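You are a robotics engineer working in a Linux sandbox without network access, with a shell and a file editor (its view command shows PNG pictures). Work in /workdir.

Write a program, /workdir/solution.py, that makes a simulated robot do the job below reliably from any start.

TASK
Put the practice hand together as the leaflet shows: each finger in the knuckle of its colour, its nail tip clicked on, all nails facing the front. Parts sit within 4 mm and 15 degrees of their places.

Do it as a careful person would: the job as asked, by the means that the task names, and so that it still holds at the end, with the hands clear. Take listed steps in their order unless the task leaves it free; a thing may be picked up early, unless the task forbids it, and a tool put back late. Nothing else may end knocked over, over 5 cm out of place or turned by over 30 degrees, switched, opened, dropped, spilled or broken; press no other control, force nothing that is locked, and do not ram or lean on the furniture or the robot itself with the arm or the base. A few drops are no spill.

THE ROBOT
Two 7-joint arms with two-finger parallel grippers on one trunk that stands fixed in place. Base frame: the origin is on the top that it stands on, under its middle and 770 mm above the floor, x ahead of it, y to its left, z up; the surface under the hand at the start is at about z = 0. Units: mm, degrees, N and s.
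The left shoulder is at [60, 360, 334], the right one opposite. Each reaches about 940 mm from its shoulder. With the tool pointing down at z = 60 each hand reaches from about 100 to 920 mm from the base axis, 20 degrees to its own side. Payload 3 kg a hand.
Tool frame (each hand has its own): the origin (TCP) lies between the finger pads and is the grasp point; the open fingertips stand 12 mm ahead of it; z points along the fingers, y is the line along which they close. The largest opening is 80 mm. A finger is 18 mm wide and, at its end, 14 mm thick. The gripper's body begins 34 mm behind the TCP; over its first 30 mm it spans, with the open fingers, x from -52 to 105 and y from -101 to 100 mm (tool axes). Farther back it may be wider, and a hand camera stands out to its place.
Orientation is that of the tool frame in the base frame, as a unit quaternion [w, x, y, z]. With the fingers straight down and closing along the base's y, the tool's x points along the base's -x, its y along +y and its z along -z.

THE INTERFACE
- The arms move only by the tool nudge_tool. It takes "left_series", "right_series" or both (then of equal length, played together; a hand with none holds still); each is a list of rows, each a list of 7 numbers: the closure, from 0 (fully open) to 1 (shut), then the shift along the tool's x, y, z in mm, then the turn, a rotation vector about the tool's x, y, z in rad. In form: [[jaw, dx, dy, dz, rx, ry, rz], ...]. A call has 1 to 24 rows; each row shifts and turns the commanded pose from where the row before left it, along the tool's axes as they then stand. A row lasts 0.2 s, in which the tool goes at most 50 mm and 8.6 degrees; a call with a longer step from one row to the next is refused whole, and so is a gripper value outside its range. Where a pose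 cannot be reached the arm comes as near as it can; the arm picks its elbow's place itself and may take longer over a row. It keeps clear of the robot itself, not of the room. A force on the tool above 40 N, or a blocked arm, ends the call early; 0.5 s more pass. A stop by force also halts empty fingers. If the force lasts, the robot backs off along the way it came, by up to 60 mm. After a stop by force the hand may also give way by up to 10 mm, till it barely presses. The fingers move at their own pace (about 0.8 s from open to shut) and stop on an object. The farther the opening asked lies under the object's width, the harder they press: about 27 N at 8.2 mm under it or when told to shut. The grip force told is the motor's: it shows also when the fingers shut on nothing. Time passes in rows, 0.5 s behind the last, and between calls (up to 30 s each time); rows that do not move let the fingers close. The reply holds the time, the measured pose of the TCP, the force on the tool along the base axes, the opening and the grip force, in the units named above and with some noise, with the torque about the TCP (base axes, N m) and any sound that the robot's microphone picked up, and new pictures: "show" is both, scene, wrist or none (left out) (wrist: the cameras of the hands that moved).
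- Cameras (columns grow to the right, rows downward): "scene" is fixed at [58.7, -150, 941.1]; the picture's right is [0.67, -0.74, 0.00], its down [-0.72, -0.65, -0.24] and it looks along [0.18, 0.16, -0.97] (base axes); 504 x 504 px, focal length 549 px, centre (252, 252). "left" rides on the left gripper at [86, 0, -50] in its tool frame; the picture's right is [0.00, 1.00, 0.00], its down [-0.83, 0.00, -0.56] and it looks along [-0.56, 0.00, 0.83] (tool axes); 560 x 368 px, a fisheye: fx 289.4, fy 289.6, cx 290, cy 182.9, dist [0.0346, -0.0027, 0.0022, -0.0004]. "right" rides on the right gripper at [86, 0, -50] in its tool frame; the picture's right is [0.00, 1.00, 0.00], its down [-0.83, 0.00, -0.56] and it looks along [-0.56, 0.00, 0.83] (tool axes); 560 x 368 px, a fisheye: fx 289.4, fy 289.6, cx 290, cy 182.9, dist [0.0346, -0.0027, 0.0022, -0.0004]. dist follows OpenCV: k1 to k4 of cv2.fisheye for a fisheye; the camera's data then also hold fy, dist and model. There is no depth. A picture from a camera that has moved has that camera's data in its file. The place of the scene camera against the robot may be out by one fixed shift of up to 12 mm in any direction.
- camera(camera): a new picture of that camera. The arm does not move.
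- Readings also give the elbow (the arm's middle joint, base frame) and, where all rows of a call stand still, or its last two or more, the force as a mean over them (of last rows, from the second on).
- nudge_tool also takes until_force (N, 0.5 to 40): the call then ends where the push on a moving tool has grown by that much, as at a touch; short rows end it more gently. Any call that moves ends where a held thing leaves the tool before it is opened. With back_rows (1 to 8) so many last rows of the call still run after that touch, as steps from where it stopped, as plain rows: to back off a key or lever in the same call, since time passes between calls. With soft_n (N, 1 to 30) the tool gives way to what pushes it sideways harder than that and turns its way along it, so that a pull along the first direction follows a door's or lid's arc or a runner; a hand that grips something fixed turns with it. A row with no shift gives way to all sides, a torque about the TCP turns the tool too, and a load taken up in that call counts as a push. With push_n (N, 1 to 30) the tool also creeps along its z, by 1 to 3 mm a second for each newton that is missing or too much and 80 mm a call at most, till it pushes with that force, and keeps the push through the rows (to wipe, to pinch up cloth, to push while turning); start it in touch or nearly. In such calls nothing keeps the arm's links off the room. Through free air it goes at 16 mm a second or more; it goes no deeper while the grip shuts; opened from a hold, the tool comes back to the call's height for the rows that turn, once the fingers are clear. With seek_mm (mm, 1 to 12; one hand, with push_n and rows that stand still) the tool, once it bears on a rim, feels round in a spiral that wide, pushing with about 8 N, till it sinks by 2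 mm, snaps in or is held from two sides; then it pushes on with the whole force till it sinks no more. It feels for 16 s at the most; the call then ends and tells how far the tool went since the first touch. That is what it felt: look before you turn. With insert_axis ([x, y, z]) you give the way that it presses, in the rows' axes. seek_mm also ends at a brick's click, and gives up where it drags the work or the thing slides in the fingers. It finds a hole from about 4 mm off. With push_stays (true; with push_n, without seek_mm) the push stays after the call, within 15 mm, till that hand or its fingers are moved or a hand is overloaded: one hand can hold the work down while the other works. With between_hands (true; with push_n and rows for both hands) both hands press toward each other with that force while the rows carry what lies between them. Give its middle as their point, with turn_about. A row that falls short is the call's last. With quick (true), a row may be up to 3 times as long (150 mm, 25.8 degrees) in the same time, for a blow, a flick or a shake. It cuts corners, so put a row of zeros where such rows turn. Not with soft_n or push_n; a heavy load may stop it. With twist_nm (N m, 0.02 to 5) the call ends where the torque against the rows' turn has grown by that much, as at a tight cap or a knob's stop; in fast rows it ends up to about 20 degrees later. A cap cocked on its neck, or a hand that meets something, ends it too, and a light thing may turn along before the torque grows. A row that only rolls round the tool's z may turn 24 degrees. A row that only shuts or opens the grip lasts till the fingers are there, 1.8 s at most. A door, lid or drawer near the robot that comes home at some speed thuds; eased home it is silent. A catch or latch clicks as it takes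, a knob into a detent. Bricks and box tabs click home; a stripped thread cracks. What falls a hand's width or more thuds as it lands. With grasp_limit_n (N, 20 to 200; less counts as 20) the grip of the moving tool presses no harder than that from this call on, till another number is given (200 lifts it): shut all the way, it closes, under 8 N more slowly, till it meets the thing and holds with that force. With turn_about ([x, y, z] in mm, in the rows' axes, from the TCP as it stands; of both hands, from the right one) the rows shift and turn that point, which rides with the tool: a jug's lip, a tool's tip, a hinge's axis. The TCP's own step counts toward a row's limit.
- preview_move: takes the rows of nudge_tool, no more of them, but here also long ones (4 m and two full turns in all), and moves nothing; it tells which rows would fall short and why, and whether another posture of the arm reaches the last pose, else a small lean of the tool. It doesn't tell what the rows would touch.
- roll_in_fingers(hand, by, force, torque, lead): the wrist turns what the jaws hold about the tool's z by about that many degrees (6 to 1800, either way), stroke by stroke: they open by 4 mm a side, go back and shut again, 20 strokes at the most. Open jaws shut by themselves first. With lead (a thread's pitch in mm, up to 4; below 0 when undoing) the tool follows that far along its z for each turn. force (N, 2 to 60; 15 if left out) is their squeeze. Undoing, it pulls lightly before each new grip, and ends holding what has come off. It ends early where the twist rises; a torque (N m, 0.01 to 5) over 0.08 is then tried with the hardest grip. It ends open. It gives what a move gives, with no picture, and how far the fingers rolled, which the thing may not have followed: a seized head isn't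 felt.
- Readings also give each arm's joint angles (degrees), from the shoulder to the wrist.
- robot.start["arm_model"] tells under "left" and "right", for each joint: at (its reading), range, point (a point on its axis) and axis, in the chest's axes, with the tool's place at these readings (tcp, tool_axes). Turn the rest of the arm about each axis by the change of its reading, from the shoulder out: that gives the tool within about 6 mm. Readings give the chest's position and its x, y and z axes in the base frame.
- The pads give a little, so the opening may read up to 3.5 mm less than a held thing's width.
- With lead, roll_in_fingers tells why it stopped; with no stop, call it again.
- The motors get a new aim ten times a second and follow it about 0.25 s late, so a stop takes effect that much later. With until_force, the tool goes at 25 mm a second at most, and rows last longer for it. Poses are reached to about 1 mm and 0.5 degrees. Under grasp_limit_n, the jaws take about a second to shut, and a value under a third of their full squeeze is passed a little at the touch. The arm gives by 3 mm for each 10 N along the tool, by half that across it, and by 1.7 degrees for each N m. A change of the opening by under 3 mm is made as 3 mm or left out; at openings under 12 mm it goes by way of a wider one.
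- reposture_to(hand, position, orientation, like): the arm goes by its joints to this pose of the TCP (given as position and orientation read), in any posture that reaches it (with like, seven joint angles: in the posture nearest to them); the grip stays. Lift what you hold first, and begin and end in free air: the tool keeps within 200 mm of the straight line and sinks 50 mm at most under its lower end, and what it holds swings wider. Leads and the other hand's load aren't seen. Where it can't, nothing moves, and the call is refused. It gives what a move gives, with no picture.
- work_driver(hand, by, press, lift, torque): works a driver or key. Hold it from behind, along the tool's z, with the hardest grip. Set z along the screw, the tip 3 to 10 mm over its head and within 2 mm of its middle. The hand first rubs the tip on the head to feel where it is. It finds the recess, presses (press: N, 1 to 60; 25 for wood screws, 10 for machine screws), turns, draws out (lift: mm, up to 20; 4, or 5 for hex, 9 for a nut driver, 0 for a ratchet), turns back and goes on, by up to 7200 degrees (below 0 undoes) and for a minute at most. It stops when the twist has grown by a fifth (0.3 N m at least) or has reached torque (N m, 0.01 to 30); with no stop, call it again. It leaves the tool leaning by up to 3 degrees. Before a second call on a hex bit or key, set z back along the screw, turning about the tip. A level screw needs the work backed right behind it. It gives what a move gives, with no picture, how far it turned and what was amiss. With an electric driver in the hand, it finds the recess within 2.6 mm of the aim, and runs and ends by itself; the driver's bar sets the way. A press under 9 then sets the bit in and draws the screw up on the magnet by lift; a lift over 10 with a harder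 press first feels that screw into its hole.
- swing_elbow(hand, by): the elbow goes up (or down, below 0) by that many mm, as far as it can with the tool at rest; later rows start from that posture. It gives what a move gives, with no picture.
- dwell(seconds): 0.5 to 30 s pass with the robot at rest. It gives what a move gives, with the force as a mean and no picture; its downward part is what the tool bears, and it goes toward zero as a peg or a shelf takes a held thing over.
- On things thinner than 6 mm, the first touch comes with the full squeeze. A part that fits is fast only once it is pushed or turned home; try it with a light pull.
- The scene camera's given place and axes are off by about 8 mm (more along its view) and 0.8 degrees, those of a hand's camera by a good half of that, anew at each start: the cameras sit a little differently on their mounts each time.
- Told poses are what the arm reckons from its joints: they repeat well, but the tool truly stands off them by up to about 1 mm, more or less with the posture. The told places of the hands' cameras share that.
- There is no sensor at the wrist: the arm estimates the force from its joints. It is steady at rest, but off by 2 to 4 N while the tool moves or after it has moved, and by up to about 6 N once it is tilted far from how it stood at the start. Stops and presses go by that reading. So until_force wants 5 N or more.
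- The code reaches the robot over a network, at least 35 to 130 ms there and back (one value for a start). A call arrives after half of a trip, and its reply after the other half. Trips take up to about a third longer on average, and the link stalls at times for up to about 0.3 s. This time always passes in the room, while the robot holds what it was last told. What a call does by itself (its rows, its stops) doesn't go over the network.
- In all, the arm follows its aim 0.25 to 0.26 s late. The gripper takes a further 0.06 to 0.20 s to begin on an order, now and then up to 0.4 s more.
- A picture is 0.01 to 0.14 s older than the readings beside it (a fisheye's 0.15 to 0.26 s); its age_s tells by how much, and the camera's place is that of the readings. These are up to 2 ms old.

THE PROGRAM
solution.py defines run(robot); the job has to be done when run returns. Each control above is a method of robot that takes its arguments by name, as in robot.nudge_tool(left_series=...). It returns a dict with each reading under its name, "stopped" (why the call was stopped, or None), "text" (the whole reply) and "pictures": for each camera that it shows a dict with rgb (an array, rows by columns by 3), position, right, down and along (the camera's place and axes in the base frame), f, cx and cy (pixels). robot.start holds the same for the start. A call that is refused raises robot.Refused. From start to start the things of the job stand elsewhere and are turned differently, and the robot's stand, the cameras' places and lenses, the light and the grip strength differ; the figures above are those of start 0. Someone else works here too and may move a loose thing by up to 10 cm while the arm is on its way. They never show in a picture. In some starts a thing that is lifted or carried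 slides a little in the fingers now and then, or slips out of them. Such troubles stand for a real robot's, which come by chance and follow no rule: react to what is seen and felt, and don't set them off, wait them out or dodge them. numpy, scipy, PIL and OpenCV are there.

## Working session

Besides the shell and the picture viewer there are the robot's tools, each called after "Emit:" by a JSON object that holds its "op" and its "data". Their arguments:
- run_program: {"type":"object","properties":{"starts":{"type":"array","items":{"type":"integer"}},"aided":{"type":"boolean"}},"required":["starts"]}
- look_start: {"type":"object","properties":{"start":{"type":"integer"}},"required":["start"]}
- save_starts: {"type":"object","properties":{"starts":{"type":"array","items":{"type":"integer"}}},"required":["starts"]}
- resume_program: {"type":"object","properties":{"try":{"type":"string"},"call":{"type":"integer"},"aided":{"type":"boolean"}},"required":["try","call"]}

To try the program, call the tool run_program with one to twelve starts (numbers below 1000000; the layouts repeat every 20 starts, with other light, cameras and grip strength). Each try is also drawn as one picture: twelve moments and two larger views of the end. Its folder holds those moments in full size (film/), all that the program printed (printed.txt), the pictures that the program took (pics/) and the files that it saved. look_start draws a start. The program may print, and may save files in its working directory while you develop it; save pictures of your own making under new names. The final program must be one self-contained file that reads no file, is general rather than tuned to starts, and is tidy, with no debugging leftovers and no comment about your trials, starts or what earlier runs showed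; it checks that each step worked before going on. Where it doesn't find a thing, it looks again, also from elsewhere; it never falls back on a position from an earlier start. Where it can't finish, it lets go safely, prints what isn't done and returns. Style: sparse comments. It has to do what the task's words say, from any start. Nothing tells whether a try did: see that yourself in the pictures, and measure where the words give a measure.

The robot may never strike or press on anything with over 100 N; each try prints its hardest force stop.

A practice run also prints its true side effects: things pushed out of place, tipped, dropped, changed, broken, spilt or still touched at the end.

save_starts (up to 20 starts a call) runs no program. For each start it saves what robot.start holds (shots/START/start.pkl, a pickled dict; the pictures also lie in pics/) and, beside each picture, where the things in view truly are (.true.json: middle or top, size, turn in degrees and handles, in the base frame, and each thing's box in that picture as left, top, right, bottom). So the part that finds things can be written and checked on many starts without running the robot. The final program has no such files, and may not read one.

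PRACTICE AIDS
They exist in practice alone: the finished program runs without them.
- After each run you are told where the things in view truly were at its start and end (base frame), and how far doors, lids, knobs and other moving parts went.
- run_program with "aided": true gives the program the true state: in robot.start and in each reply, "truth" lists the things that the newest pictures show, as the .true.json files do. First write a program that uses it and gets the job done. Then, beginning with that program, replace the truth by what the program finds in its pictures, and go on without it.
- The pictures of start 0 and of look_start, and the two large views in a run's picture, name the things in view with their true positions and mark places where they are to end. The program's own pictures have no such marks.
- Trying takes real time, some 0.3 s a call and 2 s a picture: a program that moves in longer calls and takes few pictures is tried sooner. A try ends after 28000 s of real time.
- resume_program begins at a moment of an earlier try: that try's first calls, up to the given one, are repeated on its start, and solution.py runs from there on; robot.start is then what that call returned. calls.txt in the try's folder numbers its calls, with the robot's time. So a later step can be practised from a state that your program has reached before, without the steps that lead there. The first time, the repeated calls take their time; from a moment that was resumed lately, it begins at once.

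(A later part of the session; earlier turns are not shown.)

```bash
cd /workdir/dev; cat final.py; python3 final.py; wc /workdir/solution.py; ls /workdir/dev | head -100
```

```text
"""src/ -> tidy solution.py (debug lines stripped) and a check for unused names."""
import ast, glob, re, sys, collections
src = '\n\n\n'.join(open(f).read().strip('\n') for f in sorted(glob.glob('/workdir/src/*.py'))) + '\n'
out = []
for line in src.split('\n'):
    s = line.strip()
    if s.startswith('dbg(') or s.startswith('_before =') or s.startswith('self._force ='):
        continue
    out.append(line.replace('_met = ', '') if s.startswith('_met = ') else line)
src = '\n'.join(out)
tree = ast.parse(src)
loads = collections.Counter()
for n in ast.walk(tree):
    if isinstance(n, ast.Name) and isinstance(n.ctx, ast.Load): loads[n.id] += 1
    if isinstance(n, ast.Attribute) and isinstance(n.ctx, ast.Load): loads['.' + n.attr] += 1
for n in ast.walk(tree):
    if isinstance(n, (ast.FunctionDef, ast.ClassDef)) and not n.name.startswith('__') and n.name != 'run':
        if not loads[n.name] and not loads['.' + n.name]: print('unused def', n.name)
    if isinstance(n, ast.Attribute) and isinstance(n.ctx, ast.Store) and not loads['.' + n.attr]: print('unused attr', n.attr, n.lineno)
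    if isinstance(n, (ast.Import, ast.ImportFrom)):
        for a in n.names:
            if not loads[a.asname or a.name]: print('unused import', a.name)
    if isinstance(n, ast.FunctionDef):
        l = {m.id for m in ast.walk(n) if isinstance(m, ast.Name) and isinstance(m.ctx, ast.Load)}
        st = {m.id for m in ast.walk(n) if isinstance(m, ast.Name) and isinstance(m.ctx, ast.Store)} | {a.arg for a in n.args.args}
        for v in st - l - {'_', 'self'}: print('unused local', n.name, v)
for n in tree.body:
    if isinstance(n, ast.Assign):
        for m in ast.walk(n):
            if isinstance(m, ast.Name) and isinstance(m.ctx, ast.Store) and not loads[m.id]: print('unused global', m.id)
for i, line in enumerate(src.split('\n'), 1):
    if len(line) > 120: print('long', i, len(line))
    if 'dbg' in line or line != line.rstrip(): print('dirty', i, line)
open(sys.argv[1] if len(sys.argv) > 1 else '/workdir/solution.py', 'w').write(src)
print(len(src.split('\n')), 'lines')
1989 lines
 1988 11957 98811 /workdir/solution.py
base.py
build.sh
cal0.py
dbg.py
e1.py
e13.py
e16.py
e17.py
e19.py
e2.py
e20.py
e21.py
e22.py
e23.py
e24.py
e25.py
e26.py
e27.py
e28.py
e29.py
e3.py
e30.py
e31.py
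e32.py
e33.py
e34.py
e35.py
e4.py
e5.py
e6.py
e7.py
e8.py
final.py
final_051.py
final_056.py
fit0.py
flop2.py
flop3.py
flop4.py
flop_exp.py
judge.py
lg.sh
lib.py
mont.py
mount0.pkl
replay.py
seek_exp.py
show.py
show2.py
sol_034.py
sol_045.py
src_045
src_050
src_056
stress.py
stress2.py
stress3.py
sub.py
sum.py
t.py
t1.py
t10.py
t100.py
t101.py
t102.py
t103.py
t104.py
t105.py
t106.py
t107.py
t108.py
t109.py
t11.py
t110.py
t111.py
t112.py
t113.py
t114.py
t115.py
t116.py
t117.py
t118.py
t119.py
t12.py
t120.py
t121.py
t122.py
t123.py
t124.py
t125.py
t126.py
t127.py
t128.py
t129.py
t13.py
t130.py
t131.py
t132.py
t133.py
t134.py
```

```bash
cd /workdir; wc src/*; cat src/h_job.py
```

```text
    86    256   2119 src/a_math.py
   246   1371  11042 src/b_shapes.py
   258   1690  13698 src/c_vision.py
   176   1279   9377 src/c_zsearch.py
   220   1263  10571 src/d_arm.py
   200   1228  10510 src/e_room.py
   263   2019  16020 src/f_plan.py
   226   1348  11764 src/g_survey.py
   344   1750  16132 src/h_job.py
  2019  12204 101233 total


# The job.

TOUCH, FIRM = 6, 12
FINGER_PUSHES, TIP_PUSHES = [(TOUCH, 5), (11, 7), (FIRM, 7), (14, 7)], [(18, 5), (26, 9)]
PECKS = [(0, 0, 0), (0, 0, 0), (0, 0, 9), (0, 0, -9), (1, 0, 0), (-1, 0, 0), (0, 1, 0), (0, -1, 0),
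         (0, 0, 18), (0, 0, -18)]


def jaw_frame(hold):
    """A frame on a held part: at the TCP's height, with y across the jaws and z along the part."""
    across = unit(hold.R[1] * (1, 1, 0))
    return Pose(hold.inv.p * Z, np.c_[np.cross(across, Z), across, Z])


def settled(hold):
    """How a part comes to lie when the jaws shut on it: midway between them, and flat on both."""
    frame, along = jaw_frame(hold), unit(hold.R[:, 2] * (1, 0, 1))
    return Pose(hold(frame.p) * (1, 0, 1), np.c_[np.cross(Y, along), Y, along]) @ frame.inv


class Job(Surveyor):
    def work(self):
        for arm in self.arms:
            arm.line(Pose(arm.aim.p + (-40, 0, max(0, 380 - arm.aim.p[2])), arm.aim.R))
        self.assemble()
        self.finish()

    def assemble(self):
        for _ in range(120):
            try:
                if not self.surveyed:
                    self.retreat()
                    self.survey()
                if not self.step():
                    return
            except Trouble as trouble:
                print(trouble)
                dbg('trouble', self)
                self.surveyed = False
                self.setbacks += 1
            if self.setbacks > 14:
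                return

    def step(self):
        """Does the next thing to do; tells whether there was one."""
        stuck = self.setbacks % 4 == 3
        for arm in self.arms:
            if arm.load:
                go_on = self.insert if arm.hold.R[2, 2] < -0.9 else self.hand_over
                self.set_down(arm) if stuck else go_on(arm)
                return True
        due = [f for f in self.fingers if not f.seated] or [t for t in self.tips if not t.seated]
        if not due:
            return self.inspect()
        due = sorted((part for part in due if part.pose), key=lambda part: part.is_tip and not part.standing)
        by_the_hand = [part for part in due if not part.standing and self.hand.gap(part, 60) < 60]
        for part in sorted(due, key=lambda part: part not in by_the_hand):
            pick = self.plan(part)
            if pick:
                if not (stuck and self.relocate(part)):
                    self.fetch(part, pick)
                return True
            if part in by_the_hand and (self.relocate(part) or self.shove(part)):
                return True
        if any(map(self.relocate, due)) or any(map(self.shove, due)):
            return True
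        raise Trouble("no part that is due can be found and reached")

    def fetch(self, part, pick, snug=True):
        arm, (high, hover, _) = pick.route.arm, pick.route.poses
        dbg('fetch', part.name, arm.side, pick.cost, part.standing)
        self.take_over(pick.route)
        arm.jaws(pick.grasp.opening)
        planned, views = part.pose, [arm.look()]
        if not is_there(part, views, self.things(part)):
            raise Trouble(f"the {part.name} is not where it was")
        arm.go(hover, until_force=15)
        views.append(arm.look())
        met = self.fit_resting(part, views)
        dbg('fit', part, views, met, planned.step_to(part.pose) * (1, 1, 1, 57, 57, 57))
        if met < self.enough(0.5):
            raise Trouble(f"the {part.name} is not as it was")
        tool = (part.pose if part.standing else spun_like(part.pose, planned)) @ pick.grasp.pose
        change = (planned @ pick.grasp.pose).inv @ tool
        if norm(change.p) < 4 and change.angle < 20:
            self.grip(arm, part, tool, snug)
            arm.load = part
            arm.go(shift(z=20) @ tool if part.standing else backed(tool, HOVER), 8, settle=0)
        arm.go(high)
        if arm.load and snug:
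            self.fit_load(arm, arm.look())
        return bool(arm.load)

    def grip(self, arm, part, tool, snug=True):
        arm.go(arm.line_up(tool, (HOVER - 5, HOVER - 10)), 3, until_force=TOUCH + 2)
        arm.jaws(0)
        dbg('grip', arm.opening - 2 * part.radius, arm.pose.step_to(tool)[:3], arm._force)
        if arm.opening < 2 * part.radius - 4 or snug and arm.opening > 2 * part.radius + 2:
            raise Trouble(f"the {part.name} is not well between the jaws")
        arm.hold = settled(arm.pose.inv @ part.pose) if snug else arm.pose.inv @ part.pose

    def fit_load(self, arm, view, play=1.4):
        """Finds how the part lies in the jaws. Mostly it can only have slid along its axis and spun about it."""
        part, known, others = arm.load, arm.hold, self.things()
        frame, sights = jaw_frame(known), [Sight(view, others, part.name)]

        def fit(spread, slides, leans, spins):
            guesses = [{part: view.pose @ known @ frame @ turn(Y, lean) @ shift(z=slide) @ turn(Z, spin) @ frame.inv}
                       for slide in slides for lean in leans for spin in spins]
            refine_best(guesses, {part: spread}, [view], others, (6, 3, 2),
                        lambda: colour_fit(part, sights) - 0.04 * (abs(spin_to(part.pose, view.pose @ known)) > 8))
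            if not part.is_tip:
                pegs = part.portion(2, 4).at(spun_like(part.pose, view.pose @ known))
                part.pose = read_turn(pegs, [view], [*others, part.portion(0, 2)], range(-42, 43, 14), 0.15)
            return refine({part: spread}, [view], others, (2, 1.5)), colour_fit(part, sights), view.pose.inv @ part.pose

        spins = {0, 15, -15} if part.is_tip else {0}
        met, colours, hold = fit(leeway((play / 4, 0.3, 3), (0.3, play / 2, 10), frame), (0, -4), (0,), spins)
        if met < 0.55:
            if part.is_tip:
                spins.add(nail_spin(part.at(view.pose @ spun_like(hold, known)), sights))
            loose = fit(leeway((2, 0.3, 3), (0.3, 5, 10), frame), (4, 0, -4, -8, -12), (0, 12, -12, 26, -26), spins)
            dbg('loose', met, colours, *loose[:2])
            if sum(loose[:2]) > met + colours + 0.08:
                met, _, hold = loose
        if abs(spin_to(hold, known)) < 8:
            hold = hold @ turn(Z, spin_to(hold, known) / 2)
        part.pose = view.pose @ hold
        dbg('load', part, [view], met, (known @ frame).step_to(hold @ frame) * (1, 1, 1, 57, 57, 57))
        if met < 0.25:
            raise Trouble(f"the {part.name} is not seen in the {arm.side} hand")
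        arm.hold = hold

    def hand_over(self, giver):
        part, taker = giver.load, self.other(giver)
        plan = self.plan_handover(giver, part, giver.hold)
        if not plan:
            return self.set_down(giver)
        dbg('handover', part.name, plan.cost, plan.giving.poses[-1].p, plan.taking.poses[-1].p)
        self.take_over(plan.giving)
        giver.go(plan.giving.poses[-1])
        self.travel(plan.taking)
        taker.jaws(plan.grasp.opening)
        views = [taker.look()]
        taker.go(plan.taking.poses[1])
        views.append(taker.look())
        part.pose = giver.pose @ giver.hold
        for view in views:
            view.carried.append(giver.gripper())
        met = self.fit_part(part, leeway(2, (1.5, 1.5, 15)), views)
        dbg('fit', part, views, met, (giver.pose @ giver.hold).step_to(part.pose) * (1, 1, 1, 57, 57, 57))
        if met < 0.3:
            raise Trouble(f"the {part.name} is not seen in the {giver.side} hand")
        giver.hold = spun_like(giver.hold, giver.pose.inv @ part.pose)
        tool = part.pose @ plan.grasp.pose
        if (plan.taking.poses[-1].inv @ tool).angle > 10:
            return taker.go(plan.taking.poses[0])
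        self.grip(taker, part, tool)
        giver.load, taker.load = None, part
        giver.jaws(2 * part.radius + JAW_ROOM)
        giver.go(plan.giving.poses[0])
        self.fit_load(taker, taker.look(), play=5)

    def insert(self, arm):
        part, first = arm.load, arm.hold
        grasp = Grasp(0, arm.hold.inv, 2 * part.radius + JAW_ROOM)
        route = self.place_route(arm, part, grasp)
        if not route:
            return self.set_down(arm)
        self.take_over(route)
        views = []
        for height in (20, 7):
            seat = self.sight_seat(arm, views, self.enough(0.53))
            arm.go(seat @ shift(z=part.travel + height) @ arm.hold.inv, 2 * height, until_force=15)
        for x, y, spin in PECKS:
            if self.push_in(arm, self.sight_seat(arm, views, self.enough(0.44)) @ shift(x, y) @ turn(Z, spin)):
                return self.let_go(arm, grasp.opening)
            if tilt(first, arm.hold) > 10:
                break
            views = []
        else:
            if not self.setbacks:
                raise Trouble(f"the {part.name} does not go in")
        arm.go(backed(arm.aim, HOVER), 12)
        self.set_down(arm)

    def sight_seat(self, arm, views, least):
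        """Looks at the held part and at what receives it; tells the pose of the seat."""
        views.append(arm.look())
        self.fit_load(arm, views[-1])
        met, seat = self.fit_seat(arm.load, views[-3:])
        if met < least or met < 0.7 and not is_there(self.hand, views, self.things(self.hand)):
            raise Trouble(f"the place of the {arm.load.name} is not where it was")
        return seat

    def push_in(self, arm, seat):
        """Lowers the held part to its seat; if it does not go home, lifts it off again."""
        def short():
            return seat.inv((arm.pose @ arm.hold).p)[2]

        part, hold, up = arm.load, arm.hold, arm.hold.R[:, 2]
        foot = hold((0, 0, 0 if part.is_tip else -ROOT_PEG))
        aim = arm.line_up(seat @ hold.inv, [part.travel + height for height in (5, 3, 1.2)], foot, up)
        for force, depth in TIP_PUSHES if part.is_tip else FINGER_PUSHES:
            arm.line(backed(aim, -depth, up), 1.2, until_force=force)
            firm = force >= FIRM
            if firm and not part.is_tip and short() > part.travel - 3:
                arm.seek(-up)
                aim = backed(arm.aim, -short(), up)
            home = "snap" in arm.text if part.is_tip else bool(arm.stopped) and short() < 3
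            if firm and not home:
                self.fit_load(arm, arm.look())
            dbg('down', short(), arm.pose.step_to(seat @ hold.inv) * (1, 1, 1, 57, 57, 57), arm._force, home, tilt(hold, arm.hold))
            if home or tilt(hold, arm.hold) > 6 or firm and short() > part.travel - 2:
                break
        home = home or -3 < short() < 1 and tilt(hold, arm.hold) < 6
        height = up @ aim.inv(arm.pose.p)
        arm.go(backed(aim, height if home else height + part.travel + 6 - short(), up), 4)
        return home

    def let_go(self, arm, opening):
        """Leaves the held part in its seat, and checks that it stays there."""
        part = arm.load
        arm.jaws(opening)
        arm.load, part.seated, self.setbacks = None, True, 0
        self.follow_hand()
        arm.go(backed(arm.aim, HOVER), 12)
        view = arm.look()
        dbg('seated', part, [view])
        if not is_there(part, [view], self.things(part)):
            raise Trouble(f"the {part.name} is not seen in its place")
        self.rise(arm)

    def relocate(self, part):
        """Moves a part that cannot be taken as it lies into the open."""
        for pick in itertools.islice(self.picks(part, moving_grasps(part)), 8):
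            if next(self.clearings(pick.route.arm, part, pick.grasp), None):
                if self.fetch(part, pick, snug=False):
                    self.set_down(pick.route.arm)
                return True
        return False

    def shove(self, part):
        """Pushes a lying part that cannot be gripped out of its tight spot."""
        push = not part.standing and self.plan_shove(part)
        if push:
            arm, (_, hover, start, end, _) = push.route.arm, push.route.poses
            dbg('shove', part.name, arm.side, push.grasp.opening, start.p, end.p, start.R[:, 2])
            self.tight_spots.append(part.centre)
            self.take_over(push.route)
            arm.jaws(push.grasp.opening)
            arm.go(hover, until_force=15)
            arm.go(start, 4, until_force=TOUCH + 2)
            arm.line(end, 4, until_force=TOUCH + 2)
            part.pose = shift(*arm.aim.p - start.p) @ part.pose
            arm.go(backed(arm.aim, HOVER), 8)
            arm.jaws(32)
            self.find_again(arm, part)
        return bool(push)

    def find_again(self, arm, part):
        self.rise(arm)
        self.locate_parts([part], self.look_at([part.centre], 190))
        self.setbacks += 1

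    def set_down(self, arm):
        """Puts the held part where it can be taken up anew, and finds it there."""
        part = arm.load
        self.put_down(arm, lambda pose: self.plan(part.at(pose)))
        self.find_again(arm, part)

    def put_down(self, arm, is_handy=lambda pose: True):
        """Puts the held part on the table, in the open."""
        part, grasp = arm.load, Grasp(0, arm.hold.inv, min(80, arm.opening + JAW_ROOM))
        routes = list(itertools.islice(self.clearings(arm, part, grasp), 8))
        if not routes:
            raise Trouble(f"there is no room to put the {part.name} down")
        route = next((route for route in routes if is_handy(route.poses[-1] @ arm.hold)), routes[0])
        dbg('set down', part.name, route.poses[-1].p)
        high, hover, tool = route.poses
        self.take_over(route)
        arm.go(hover, until_force=15)
        arm.line(backed(tool, -1), 3, until_force=TOUCH)
        arm.jaws(grasp.opening)
        arm.load, part.pose = None, arm.pose @ arm.hold
        arm.go(hover, 8, settle=0)
        arm.go(high)

    def inspect(self):
        """Checks all seats once more; tells whether work is left."""
        views = self.tour(self.viewpoints(self.hand.pose((0, 0, 160)), 220, across=self.hand.pose.R[:, 0]))
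        self.locate_parts(self.parts, views)
        if not all(part.seated for part in self.parts):
            return True
        refine({self.hand: STEADY}, views, self.things(self.hand), (4, 3, 2))
        self.follow_hand()
        dbg('inspect', self.hand, views, *['%s %.1f' % (tip.digit.name, self.droop(tip, views)) for tip in self.tips])
        upright = [tip for tip in self.tips if abs(tip.digit.fan) < 20]  # the thumb always rests on its socket's wall
        return self.setbacks < 3 and any(self.straighten(tip) for tip in upright if self.droop(tip, views) > 2.2)

    def straighten(self, tip):
        """Pushes a finger that has tipped in its socket back past upright, and lets it down slowly."""
        route = self.plan_straightening(tip)
        if route:
            arm, (_, hover, beside, past) = route.arm, route.poses
            dbg('straighten', tip.name, arm.side, route.cost)
            self.setbacks += 1
            self.take_over(route)
            if not is_there(tip, [arm.look()], self.things(tip)):
                raise Trouble(f"the {tip.name} is not where it was")
            arm.jaws(0)
            arm.go(hover, until_force=15)
            arm.go(beside, 5, until_force=TOUCH + 2)
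            arm.line(past, 1.2, until_force=TOUCH)
            dbg('pushed', arm.pose.step_to(past)[:3], arm._force, arm.stopped)
            arm.go(beside, 0.6)
            arm.go(hover, 12)
            arm.jaws(32)
        return bool(route)

    def retreat(self):
        for arm in sorted(self.arms, key=lambda arm: bool(arm.load)):
            if not arm.load:
                arm.jaws(max(32, min(80, arm.opening + JAW_ROOM * (arm.jaw == 1))))
            if np.abs(arm.q - REST).max() > 0.2 and arm.aim.p[2] < 350:
                arm.line(backed(arm.aim, HOVER), 12)

    def finish(self):
        try:
            self.retreat()
            for arm in self.arms:
                if arm.load:
                    self.put_down(arm)
        except Trouble as trouble:
            print(trouble)
        self.park_both()
        left = [part.name for part in self.parts if not part.seated]
        print("not in place: " + ", ".join(left) if left else "the practice hand is complete")


def run(robot):
    Job(robot).work()
```

```bash
cd /workdir; sed -n 1,263p src/f_plan.py; cat dev/stress3.py
```

```text
# Planning: where to look from, how to take hold and where to hand over.

Grasp = namedtuple("Grasp", "cost pose opening")
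Pick = namedtuple("Pick", "cost route grasp")
Handover = namedtuple("Handover", "cost giving taking grasp")
HOVER, JAW_ROOM, STAGGER = 36.0, 12.0, 23.5
PUSH_LEANS = (0, 7, -7, 15, -15, 30, -30, 45, -45)
PUSHERS = [(0, (-14.5, 14.5)), (80, (40, 54.5)), (80, (-54.5, -40))]


def axial_grasps(part, height):
    """Grasps that take a part from its top, closing about front to back. The camera should see a tip's nail."""
    def grasp(side, skew, lean):
        cost = ((skew - 24) / 30) ** 2 if part.is_tip else (skew / 40) ** 2
        cost += 0.04 * abs(fan) * (side * fan < 0) + abs(lean) / 10
        pose = shift(z=height) @ turn(Z, 90 + side * (90 - skew)) @ DOWN @ turn(Y, side * lean)
        return Grasp(cost, pose, 2 * part.radius + JAW_ROOM)

    fan = part.digit.fan
    leans = (0, 15 * np.sign(fan)) if abs(fan) > 20 else (0,)
    return sorted(itertools.starmap(grasp, itertools.product((-1, 1), (0, 18, -18, 36, -36), leans)),
                  key=lambda grasp: grasp.cost)


def from_above(part, height, opening, skew, lean, roll=0, aside=0):
    """A tool pose on a lying part; unskewed, it closes across the part with the camera toward its foot."""
    down = -part.pose.R[2]
    across = unit(np.cross(Z, down))
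    pose = Pose(height * Z + aside * across, np.c_[np.cross(across, down), across, down])
    pose = pose @ turn(Z, skew) @ turn(Y, lean) @ turn(X, roll)
    fingertips = pose(box((-9.5, 9.5), (-opening / 2 - 14.5, opening / 2 + 14.5), (11.5,)))
    lift = ((fingertips @ down).max() - (part.shape.corners @ down).max() + 2) / (pose.R[:, 2] @ down)
    return backed(pose, max(0, lift)) if lift < 9 else None


def cross_grasps(part):
    """Grasps on a lying part that leave its top free for the other gripper."""
    opening = 2 * part.radius + JAW_ROOM
    ways = [(0, -12, 0), (0, 0, 0.3), (0, -22, 0.3), (180, 12, 0.3), (180, 22, 0.5)]
    grasps = [Grasp(cost + abs(roll) / 15, from_above(part, part.top_hold - STAGGER - abs(lean) / 10, opening,
                                                      skew, lean, roll), opening)
              for skew, lean, cost in ways for roll in (0, 6, -6)]
    return [grasp for grasp in grasps if grasp.pose]


def moving_grasps(part):
    """Grasps that only serve to move a part: from any side, leaning, askew, or by the ends of a short one."""
    if part.standing:
        return [Grasp(abs(lean) / 30, shift(z=part.deep_hold) @ turn(Z, yaw) @ DOWN @ turn(Y, lean),
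                      2 * part.radius + JAW_ROOM) for yaw in range(0, 360, 30) for lean in (0, 15, -15, 30, -30)]
    ways = [(skew, part.length / 2 + off * (part.length / 2 + 3), 0, 2 * part.radius + JAW_ROOM + 0.5 * abs(skew),
             abs(skew) / 30 + abs(off)) for skew in (0, 15, -15, 30, -30) for off in (0, -0.6, 0.6, -1, 1)]
    span, toward_nail = np.ptp(part.shape.corners[:, 2]), 4 * part.pose.R[2, 0] * part.is_tip
    for skew, aside in itertools.product((0, 10, -10), (0, 4, -4)):
        off_pads = abs(aside - toward_nail) + span / 2 * abs(np.radians(skew))
        if span < 74 and off_pads < 5.5 + 2 * part.is_tip:
            ways.append((90 + skew, part.shape.centre[2], aside, min(80, span + JAW_ROOM), 0.5 + off_pads / 5))
    grasps = [Grasp(cost + abs(lean) / 30, from_above(part, height, opening, skew + flip, lean, aside=aside), opening)
              for skew, height, aside, opening, cost in ways for flip in (0, 180) for lean in range(-32, 33, 8)]
    return sorted((grasp for grasp in grasps if grasp.pose), key=lambda grasp: grasp.cost)


def cheapest(options):
    return min(filter(None, options), key=lambda option: option[0], default=None)


class Planner(Room):
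    def hidden(self, eye, points, things):
        """The share of the points that things hide from an eye."""
        rays, distance = unit(points - eye), np.linalg.norm(points - eye, axis=1)
        hits = [piece.hit(t.pose.inv(eye), rays @ t.pose.R) for t in things for piece in t.shape.pieces]
        return np.mean(np.min(hits + [distance], axis=0) < distance - 2)

    def viewpoints(self, target, distance, arms=None, across=np.zeros(3)):
        """Routes on which free arms look at a target from two sides, if possible across a direction."""
        options = []
        for arm, yaw in itertools.product([arm for arm in arms or self.arms if not arm.load], range(0, 360, 30)):
            for farther, pitch in ((0, 15), (0, 0), (30, 15), (30, 0), (60, 0)):
                axes = turn(Z, yaw) @ DOWN @ turn(Y, pitch)
                pose = Pose(target - axes(arm.camera.pose((0, 0, distance + farther))), axes.R)
                if self.room_gap(arm.tools(pose), self.obstacles(), 30) >= 30:
                    route = self.route(arm, [pose])
                    if route:
                        hidden = self.hidden(pose(arm.camera.pose.p), target + SIDES[::9] * 8, self.things(*self.parts))
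                        cost = route.cost + 2 * hidden + 3 * (pose.R[:, 0] @ across) ** 2 + farther / 20 + self.whim()
                        options.append((cost, yaw, route))
                        break
        chosen = []
        for _, yaw, route in sorted(options, key=lambda option: option[0]):
            if len(chosen) < 2 and all(abs((yaw - other + 180) % 360 - 180) > 80 for other, _ in chosen):
                chosen.append((yaw, route))
        return sorted((route for _, route in chosen), key=lambda route: (route.arm.side, route.q[6]))

    def approach(self, arm, part, pose, grasp, hover):
        """A route down to a part at a pose, with the jaws opened round it."""
        def gap(poses):
            return self.room_gap([arm.gripper(p, grasp.opening) for p in poses], self.obstacles(part), 8)

        tool = pose @ grasp.pose
        low, below = backed(tool, hover), grasp.pose.inv(part.shape.corners)[:, 2].max()
        tightest = gap([tool, backed(tool, hover / 2), low])
        if tightest < 0.5 or not self.route(arm, [low, tool]):
            return None
        entries = [self.raised(low, below), self.raised(low, below, -tool.R[:, 2]), Pose(low.p + 50 * Z, low.R),
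                   backed(low, 40)]
        for cost, high in zip((0, 0, 0.6, 1), entries):
            route = gap(between(low, high)) > min(7, tightest) and self.route(arm, [high, low, tool])
            if route:
                return route._replace(cost=route.cost + cost + (8 - tightest) / 8 + self.whim())

    def picks(self, part, grasps):
        """Yields the ways to pick up a part with these grasps, cheapest first."""
        found = []
        for grasp in sorted(grasps, key=lambda grasp: grasp.cost):
            while found and found[0].cost < grasp.cost + 1:
                yield found.pop(0)
            routes = [self.approach(arm, part, part.pose, grasp, HOVER) for arm in self.arms]
            found += [Pick(route.cost + grasp.cost, route, grasp) for route in routes if route]
            found.sort(key=lambda pick: pick.cost)
        yield from found

    def place_route(self, arm, part, grasp):
        seat = self.hand.pose @ part.seat
        route = self.approach(arm, part, seat, grasp, part.travel + 20)
        if route:
            mouth = seat(lathe([(1 + TOP_PEG * part.is_tip, 6)], 8))
            eye = (seat @ shift(z=part.travel + 5) @ grasp.pose)(arm.camera.pose.p)
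            return route._replace(cost=route.cost + 3 * self.hidden(eye, mouth, self.things(part)))

    def plan(self, part):
        return self.plan_standing(part) if part.standing else self.plan_lying(part)

    def plan_standing(self, part):
        """The best pick after which the same arm can put a standing part in."""
        best = None
        for pick in self.picks(part, axial_grasps(part, part.deep_hold)):
            place = (not best or pick.cost < best.cost) and self.place_route(pick.route.arm, part, pick.grasp)
            if place:
                best = cheapest([best, pick._replace(cost=pick.cost + place.cost)])
        return best

    def plan_lying(self, part):
        """The best pick of a lying part after which the other arm can take it over."""
        def first(arm):
            for pick in [pick for pick in picks if pick.route.arm is arm][:4]:
                handover = self.plan_handover(arm, part, pick.grasp.pose.inv)
                if handover:
                    return pick._replace(cost=pick.cost + handover.cost)

        picks = list(self.picks(part, cross_grasps(part)))
        return cheapest(map(first, self.arms))

    def plan_handover(self, giver, part, hold):
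        """Where the other arm takes a part by its top out of the giver's grasp."""
        taker, holding = self.other(giver), giver.gripper(hold.inv, 2 * part.radius)
        grasps = []
        for grasp in axial_grasps(part, part.top_hold):
            gap = min(holding.gap(taker.gripper(backed(grasp.pose, d), grasp.opening), 3) for d in (0, 20))
            place = gap > 0.8 and self.place_route(taker, part, grasp)
            if place:
                grasps.append(grasp._replace(cost=grasp.cost + place.cost + (3 - gap) / 3))
        grasps.sort(key=lambda grasp: grasp.cost)
        side, back = np.sign(giver.chain.shoulder[1]), -hold.inv.R[:, 2]
        giver_up = turn(Z, -90 - np.degrees(np.arctan2(back[1], back[0])))
        meetings = [(abs(slant - 45) / 40 + abs(heading) / 50 + abs(spin) / 50 + abs(x - 400) / 200 + z / 300 - 0.9,
                     shift(x, 0, z) @ turn(Z, 90 * (1 + side) + heading) @ turn(X, -slant) @ turn(Z, spin) @ giver_up)
                    for slant in (45, 25, 65) for heading in (0, 35, -35) for spin in (0, 35, -35)
                    for x in (330, 400, 470) for z in (270, 330)]
        best = None
        for cost, place in sorted(meetings, key=lambda meeting: meeting[0]):
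            if not grasps or best and best.cost < cost + grasps[0].cost + 1:
                break
            tool = place @ hold.inv
            if self.room_gap([giver.gripper(tool, 40), part.at(place)], self.obstacles(part), 25) < 25:
                continue
            giving = self.route(giver, [backed(tool, 50), tool])
            for grasp in grasps[:4] if giving else []:
                tool = place @ grasp.pose
                if self.room_gap([taker.gripper(tool, 40)], self.obstacles(part), 25) >= 25:
                    taking = self.route(taker, [backed(tool, 90), backed(tool, HOVER), tool], giving.last_q)
                    if taking and self.arm_gap(giver, giving.q, taking.last_q) > 0:
                        total = cost + grasp.cost + giving.cost + taking.cost + self.whim()
                        best = cheapest([best, Handover(total, giving, taking, grasp)])
        return best

    def clearings(self, arm, part, grasp):
        """Routes on which an arm can set a part down in the open: upright if held by its top, else lying."""
        def drop(pose):
            return max(0, part.at(pose).lowest - arm.gripper(pose @ grasp.pose, grasp.opening).lowest + 1)

        held = DOWN @ grasp.pose.inv
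        level = Z if held.R[2, 2] > 0.8 else unit(held.R[:, 2] * (1, 1, 0))
        held = Pose(R=Rotation.align_vectors([level], [held.R[:, 2]])[0].as_matrix()) @ held
        pose = min((turn(level, roll) @ held for roll in sorted(range(-32, 33, 8), key=abs)), key=drop)
        pose = shift(*-pose(part.shape.centre)[:2], 0.5 + drop(pose) - part.at(pose).lowest) @ pose
        grid = np.array([(x, y, 10) for x in range(260, 480, 30) for y in range(-330, 331, 30)], float)
        room = np.min([t.shape.tree.query(t.pose.inv(grid))[0] - 60 * (t in (self.hand, self.leaflet))
                       for t in self.things(part)], axis=0)
        for spot in grid[np.argsort(-np.minimum(room, 70) + np.abs(grid[:, 1]) / 50)[:12]]:
            for heading in self.random.permutation(range(0, 360, 45)):
                route = self.approach(arm, part, shift(*spot[:2]) @ turn(Z, heading) @ pose, grasp, HOVER)
                if route:
                    yield route

    def plan_shove(self, part):
        """A push that brings a lying part to where it can be gripped, or else farther from where it has lain."""
        axis, fallbacks = unit(part.pose.R[:, 2] * (1, 1, 0)), []
        edges = min(self.bases, key=part.gap).pose.R[:, :2].T
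        ways = [*(turn(Z, side)(axis) for side in range(0, 360, 45)), *edges, *-edges]
        ways.sort(key=lambda way: 2 * abs(way @ axis * np.cross(way, axis)[2]) - way @ axis / 2 + self.whim())
        for way in ways:
            for distance in (20, 40, 70, 100, 130):
                passed = [part.at(shift(*d * way[:2], 1.5) @ part.pose) for d in range(10, distance + 1, 10)]
                push = self.room_gap(passed, self.obstacles(part), 1) > -1 and self.plan_push(part, way, distance)
                if not push:
                    break
                end = part.at(shift(z=-self.clearance(passed[-1])) @ passed[-1].pose)
                if next(self.picks(end, moving_grasps(end)), None):
                    return push
                gain = min(end.centre[0] - 100, *(norm(end.centre - spot) for spot in (part.centre, *self.tight_spots)))
                fallbacks.append((self.whim() - gain / 10, push))
        return fallbacks and cheapest(fallbacks)[1]

    def plan_push(self, part, way, distance):
        """A push with the shut jaws, or with one of the open ones: low, or sideways from over the edge of a base."""
        def clear(poses, opening, things):
            return all(self.room_gap([self.arms[0].gripper(pose, opening)], things, 1) > 0.5 for pose in poses)

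        corners, across = part.pose(part.shape.corners), np.cross(Z, way)
        heights = [self.floor(part.centre) + 2]
        if abs(way @ part.pose.R[:, 2]) < 0.8:
            heights += [z for z in (13.5, 15.5) if heights[0] < z < part.pose.p[2] + part.radius - 1]
        for height, (opening, span), yaw, lean, quarter in itertools.product(
                heights, PUSHERS, (0, 30, -30), PUSH_LEANS, range(4)):
            axes = Pose(R=np.c_[way, across, Z]) @ turn(Z, 90 * quarter + yaw) @ DOWN @ turn(Y, lean)
            pusher = axes(box((-9.5, 9.5), span, (-8.5, 11.5)))
            behind = (way * ((corners @ way).min() - (pusher @ way).max() - 4) + Z * (height - pusher[:, 2].min())
                      + across * (across @ (part.centre - axes((0, np.mean(span), 11.5)))))
            for aside in (0, 4, -4, 8, -8):
                start, end = (Pose(behind + aside * across + d * way, axes.R) for d in (0, distance + 4))
                if (clear([start, backed(start, 10)], opening, self.obstacles())
                        and clear([backed(end, HOVER), *between(start, end, 15)[::-1]], opening, self.obstacles(part))):
                    grasp = Grasp(0, Pose(), opening)
                    downs = [self.approach(arm, part, start, grasp, HOVER) for arm in self.arms]
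                    route = cheapest(self.route(down.arm, [*down.poses, end, backed(end, HOVER)])
                                     for down in downs if down)
                    if route:
                        return Pick(route.cost, route, grasp)
                    break

    def plan_straightening(self, tip):
        """A route on which shut jaws come down outside a seated tip and push it a little past its place."""
        outward, routes = tip.pose @ turn(Z, 180 * (tip.digit.fan < 0)), []
        for arm, skew, flip in itertools.product(self.arms, (0, 25, -25), (0, 180)):
            touch = turn(Z, skew) @ shift(tip.radius + 9.3, 0, 22) @ turn(Z, flip) @ DOWN
            past = outward @ shift(-3) @ touch
            if self.room_gap([arm.gripper(past, 0)], self.obstacles(tip), 1) > 0.5:
                down = self.approach(arm, tip, outward @ shift(9), Grasp(0, touch, 0), HOVER)
                route = down and self.route(arm, [*down.poses, past])
                routes.append(route and route._replace(cost=down.cost + abs(skew) / 40))
        return cheapest(routes)
from stress2 import *
def scene3(seed):
    if seed<1000: return scene(seed)
    from replay import Run
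    name,k,part={1000:('065_start176',76,'middle nail tip'),1001:('065_start176',80,'middle nail tip'),1002:('065_start176',93,'middle nail tip'),1003:('046_start124',31,'little finger')}[seed]
    r=Run(name); j=r.job; r.shot(k); j.locate_pins()
    for a in j.arms: a.q=REST.copy(); a.pose=a.aim=a.chain.pose(REST); a.opening=32
    return j,r.by(part),name
def one(seed):
    j,p,where=scene3(seed); t0=time.time(); notes=[]; at=j.hand.pose.inv(p.centre).round(); ax=(j.hand.pose.R.T@p.pose.R[:,2]).round(1); c=p.centre.round()
    for j.setbacks in range(1,6):
        g=can_take(j,p)
        if g: notes.append('take'); break
        rt=j.plan_shove(p)
        if not rt: notes.append('STUCK'); break
        op=rt.grasp.opening; rt=rt.route; j.tight_spots.append(p.centre); d=rt.poses[3].p-rt.poses[2].p; p.pose=shift(*(d-4*unit(d)))@p.pose; p.pose=shift(z=-j.clearance(p))@p.pose
        notes.append('%.0f/z%.0f/o%d'%(norm(d)-4,rt.poses[2].p[2],op))
    if notes!=['take']: print(seed,p.name,c[:2],at[:2],ax[:2],'%.0fs'%(time.time()-t0),*notes,flush=True)
    return notes
if __name__=='__main__':
    seeds=list(map(int,sys.argv[1].split(','))) if len(sys.argv)==2 else range(int(sys.argv[1]),int(sys.argv[2]))
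    R=mp.Pool(2).map(one,seeds,1)
    print('direct',sum(r==['take'] for r in R),'failed',[s for s,r in zip(seeds,R) if r[-1]!='take'],'of',len(R))
```

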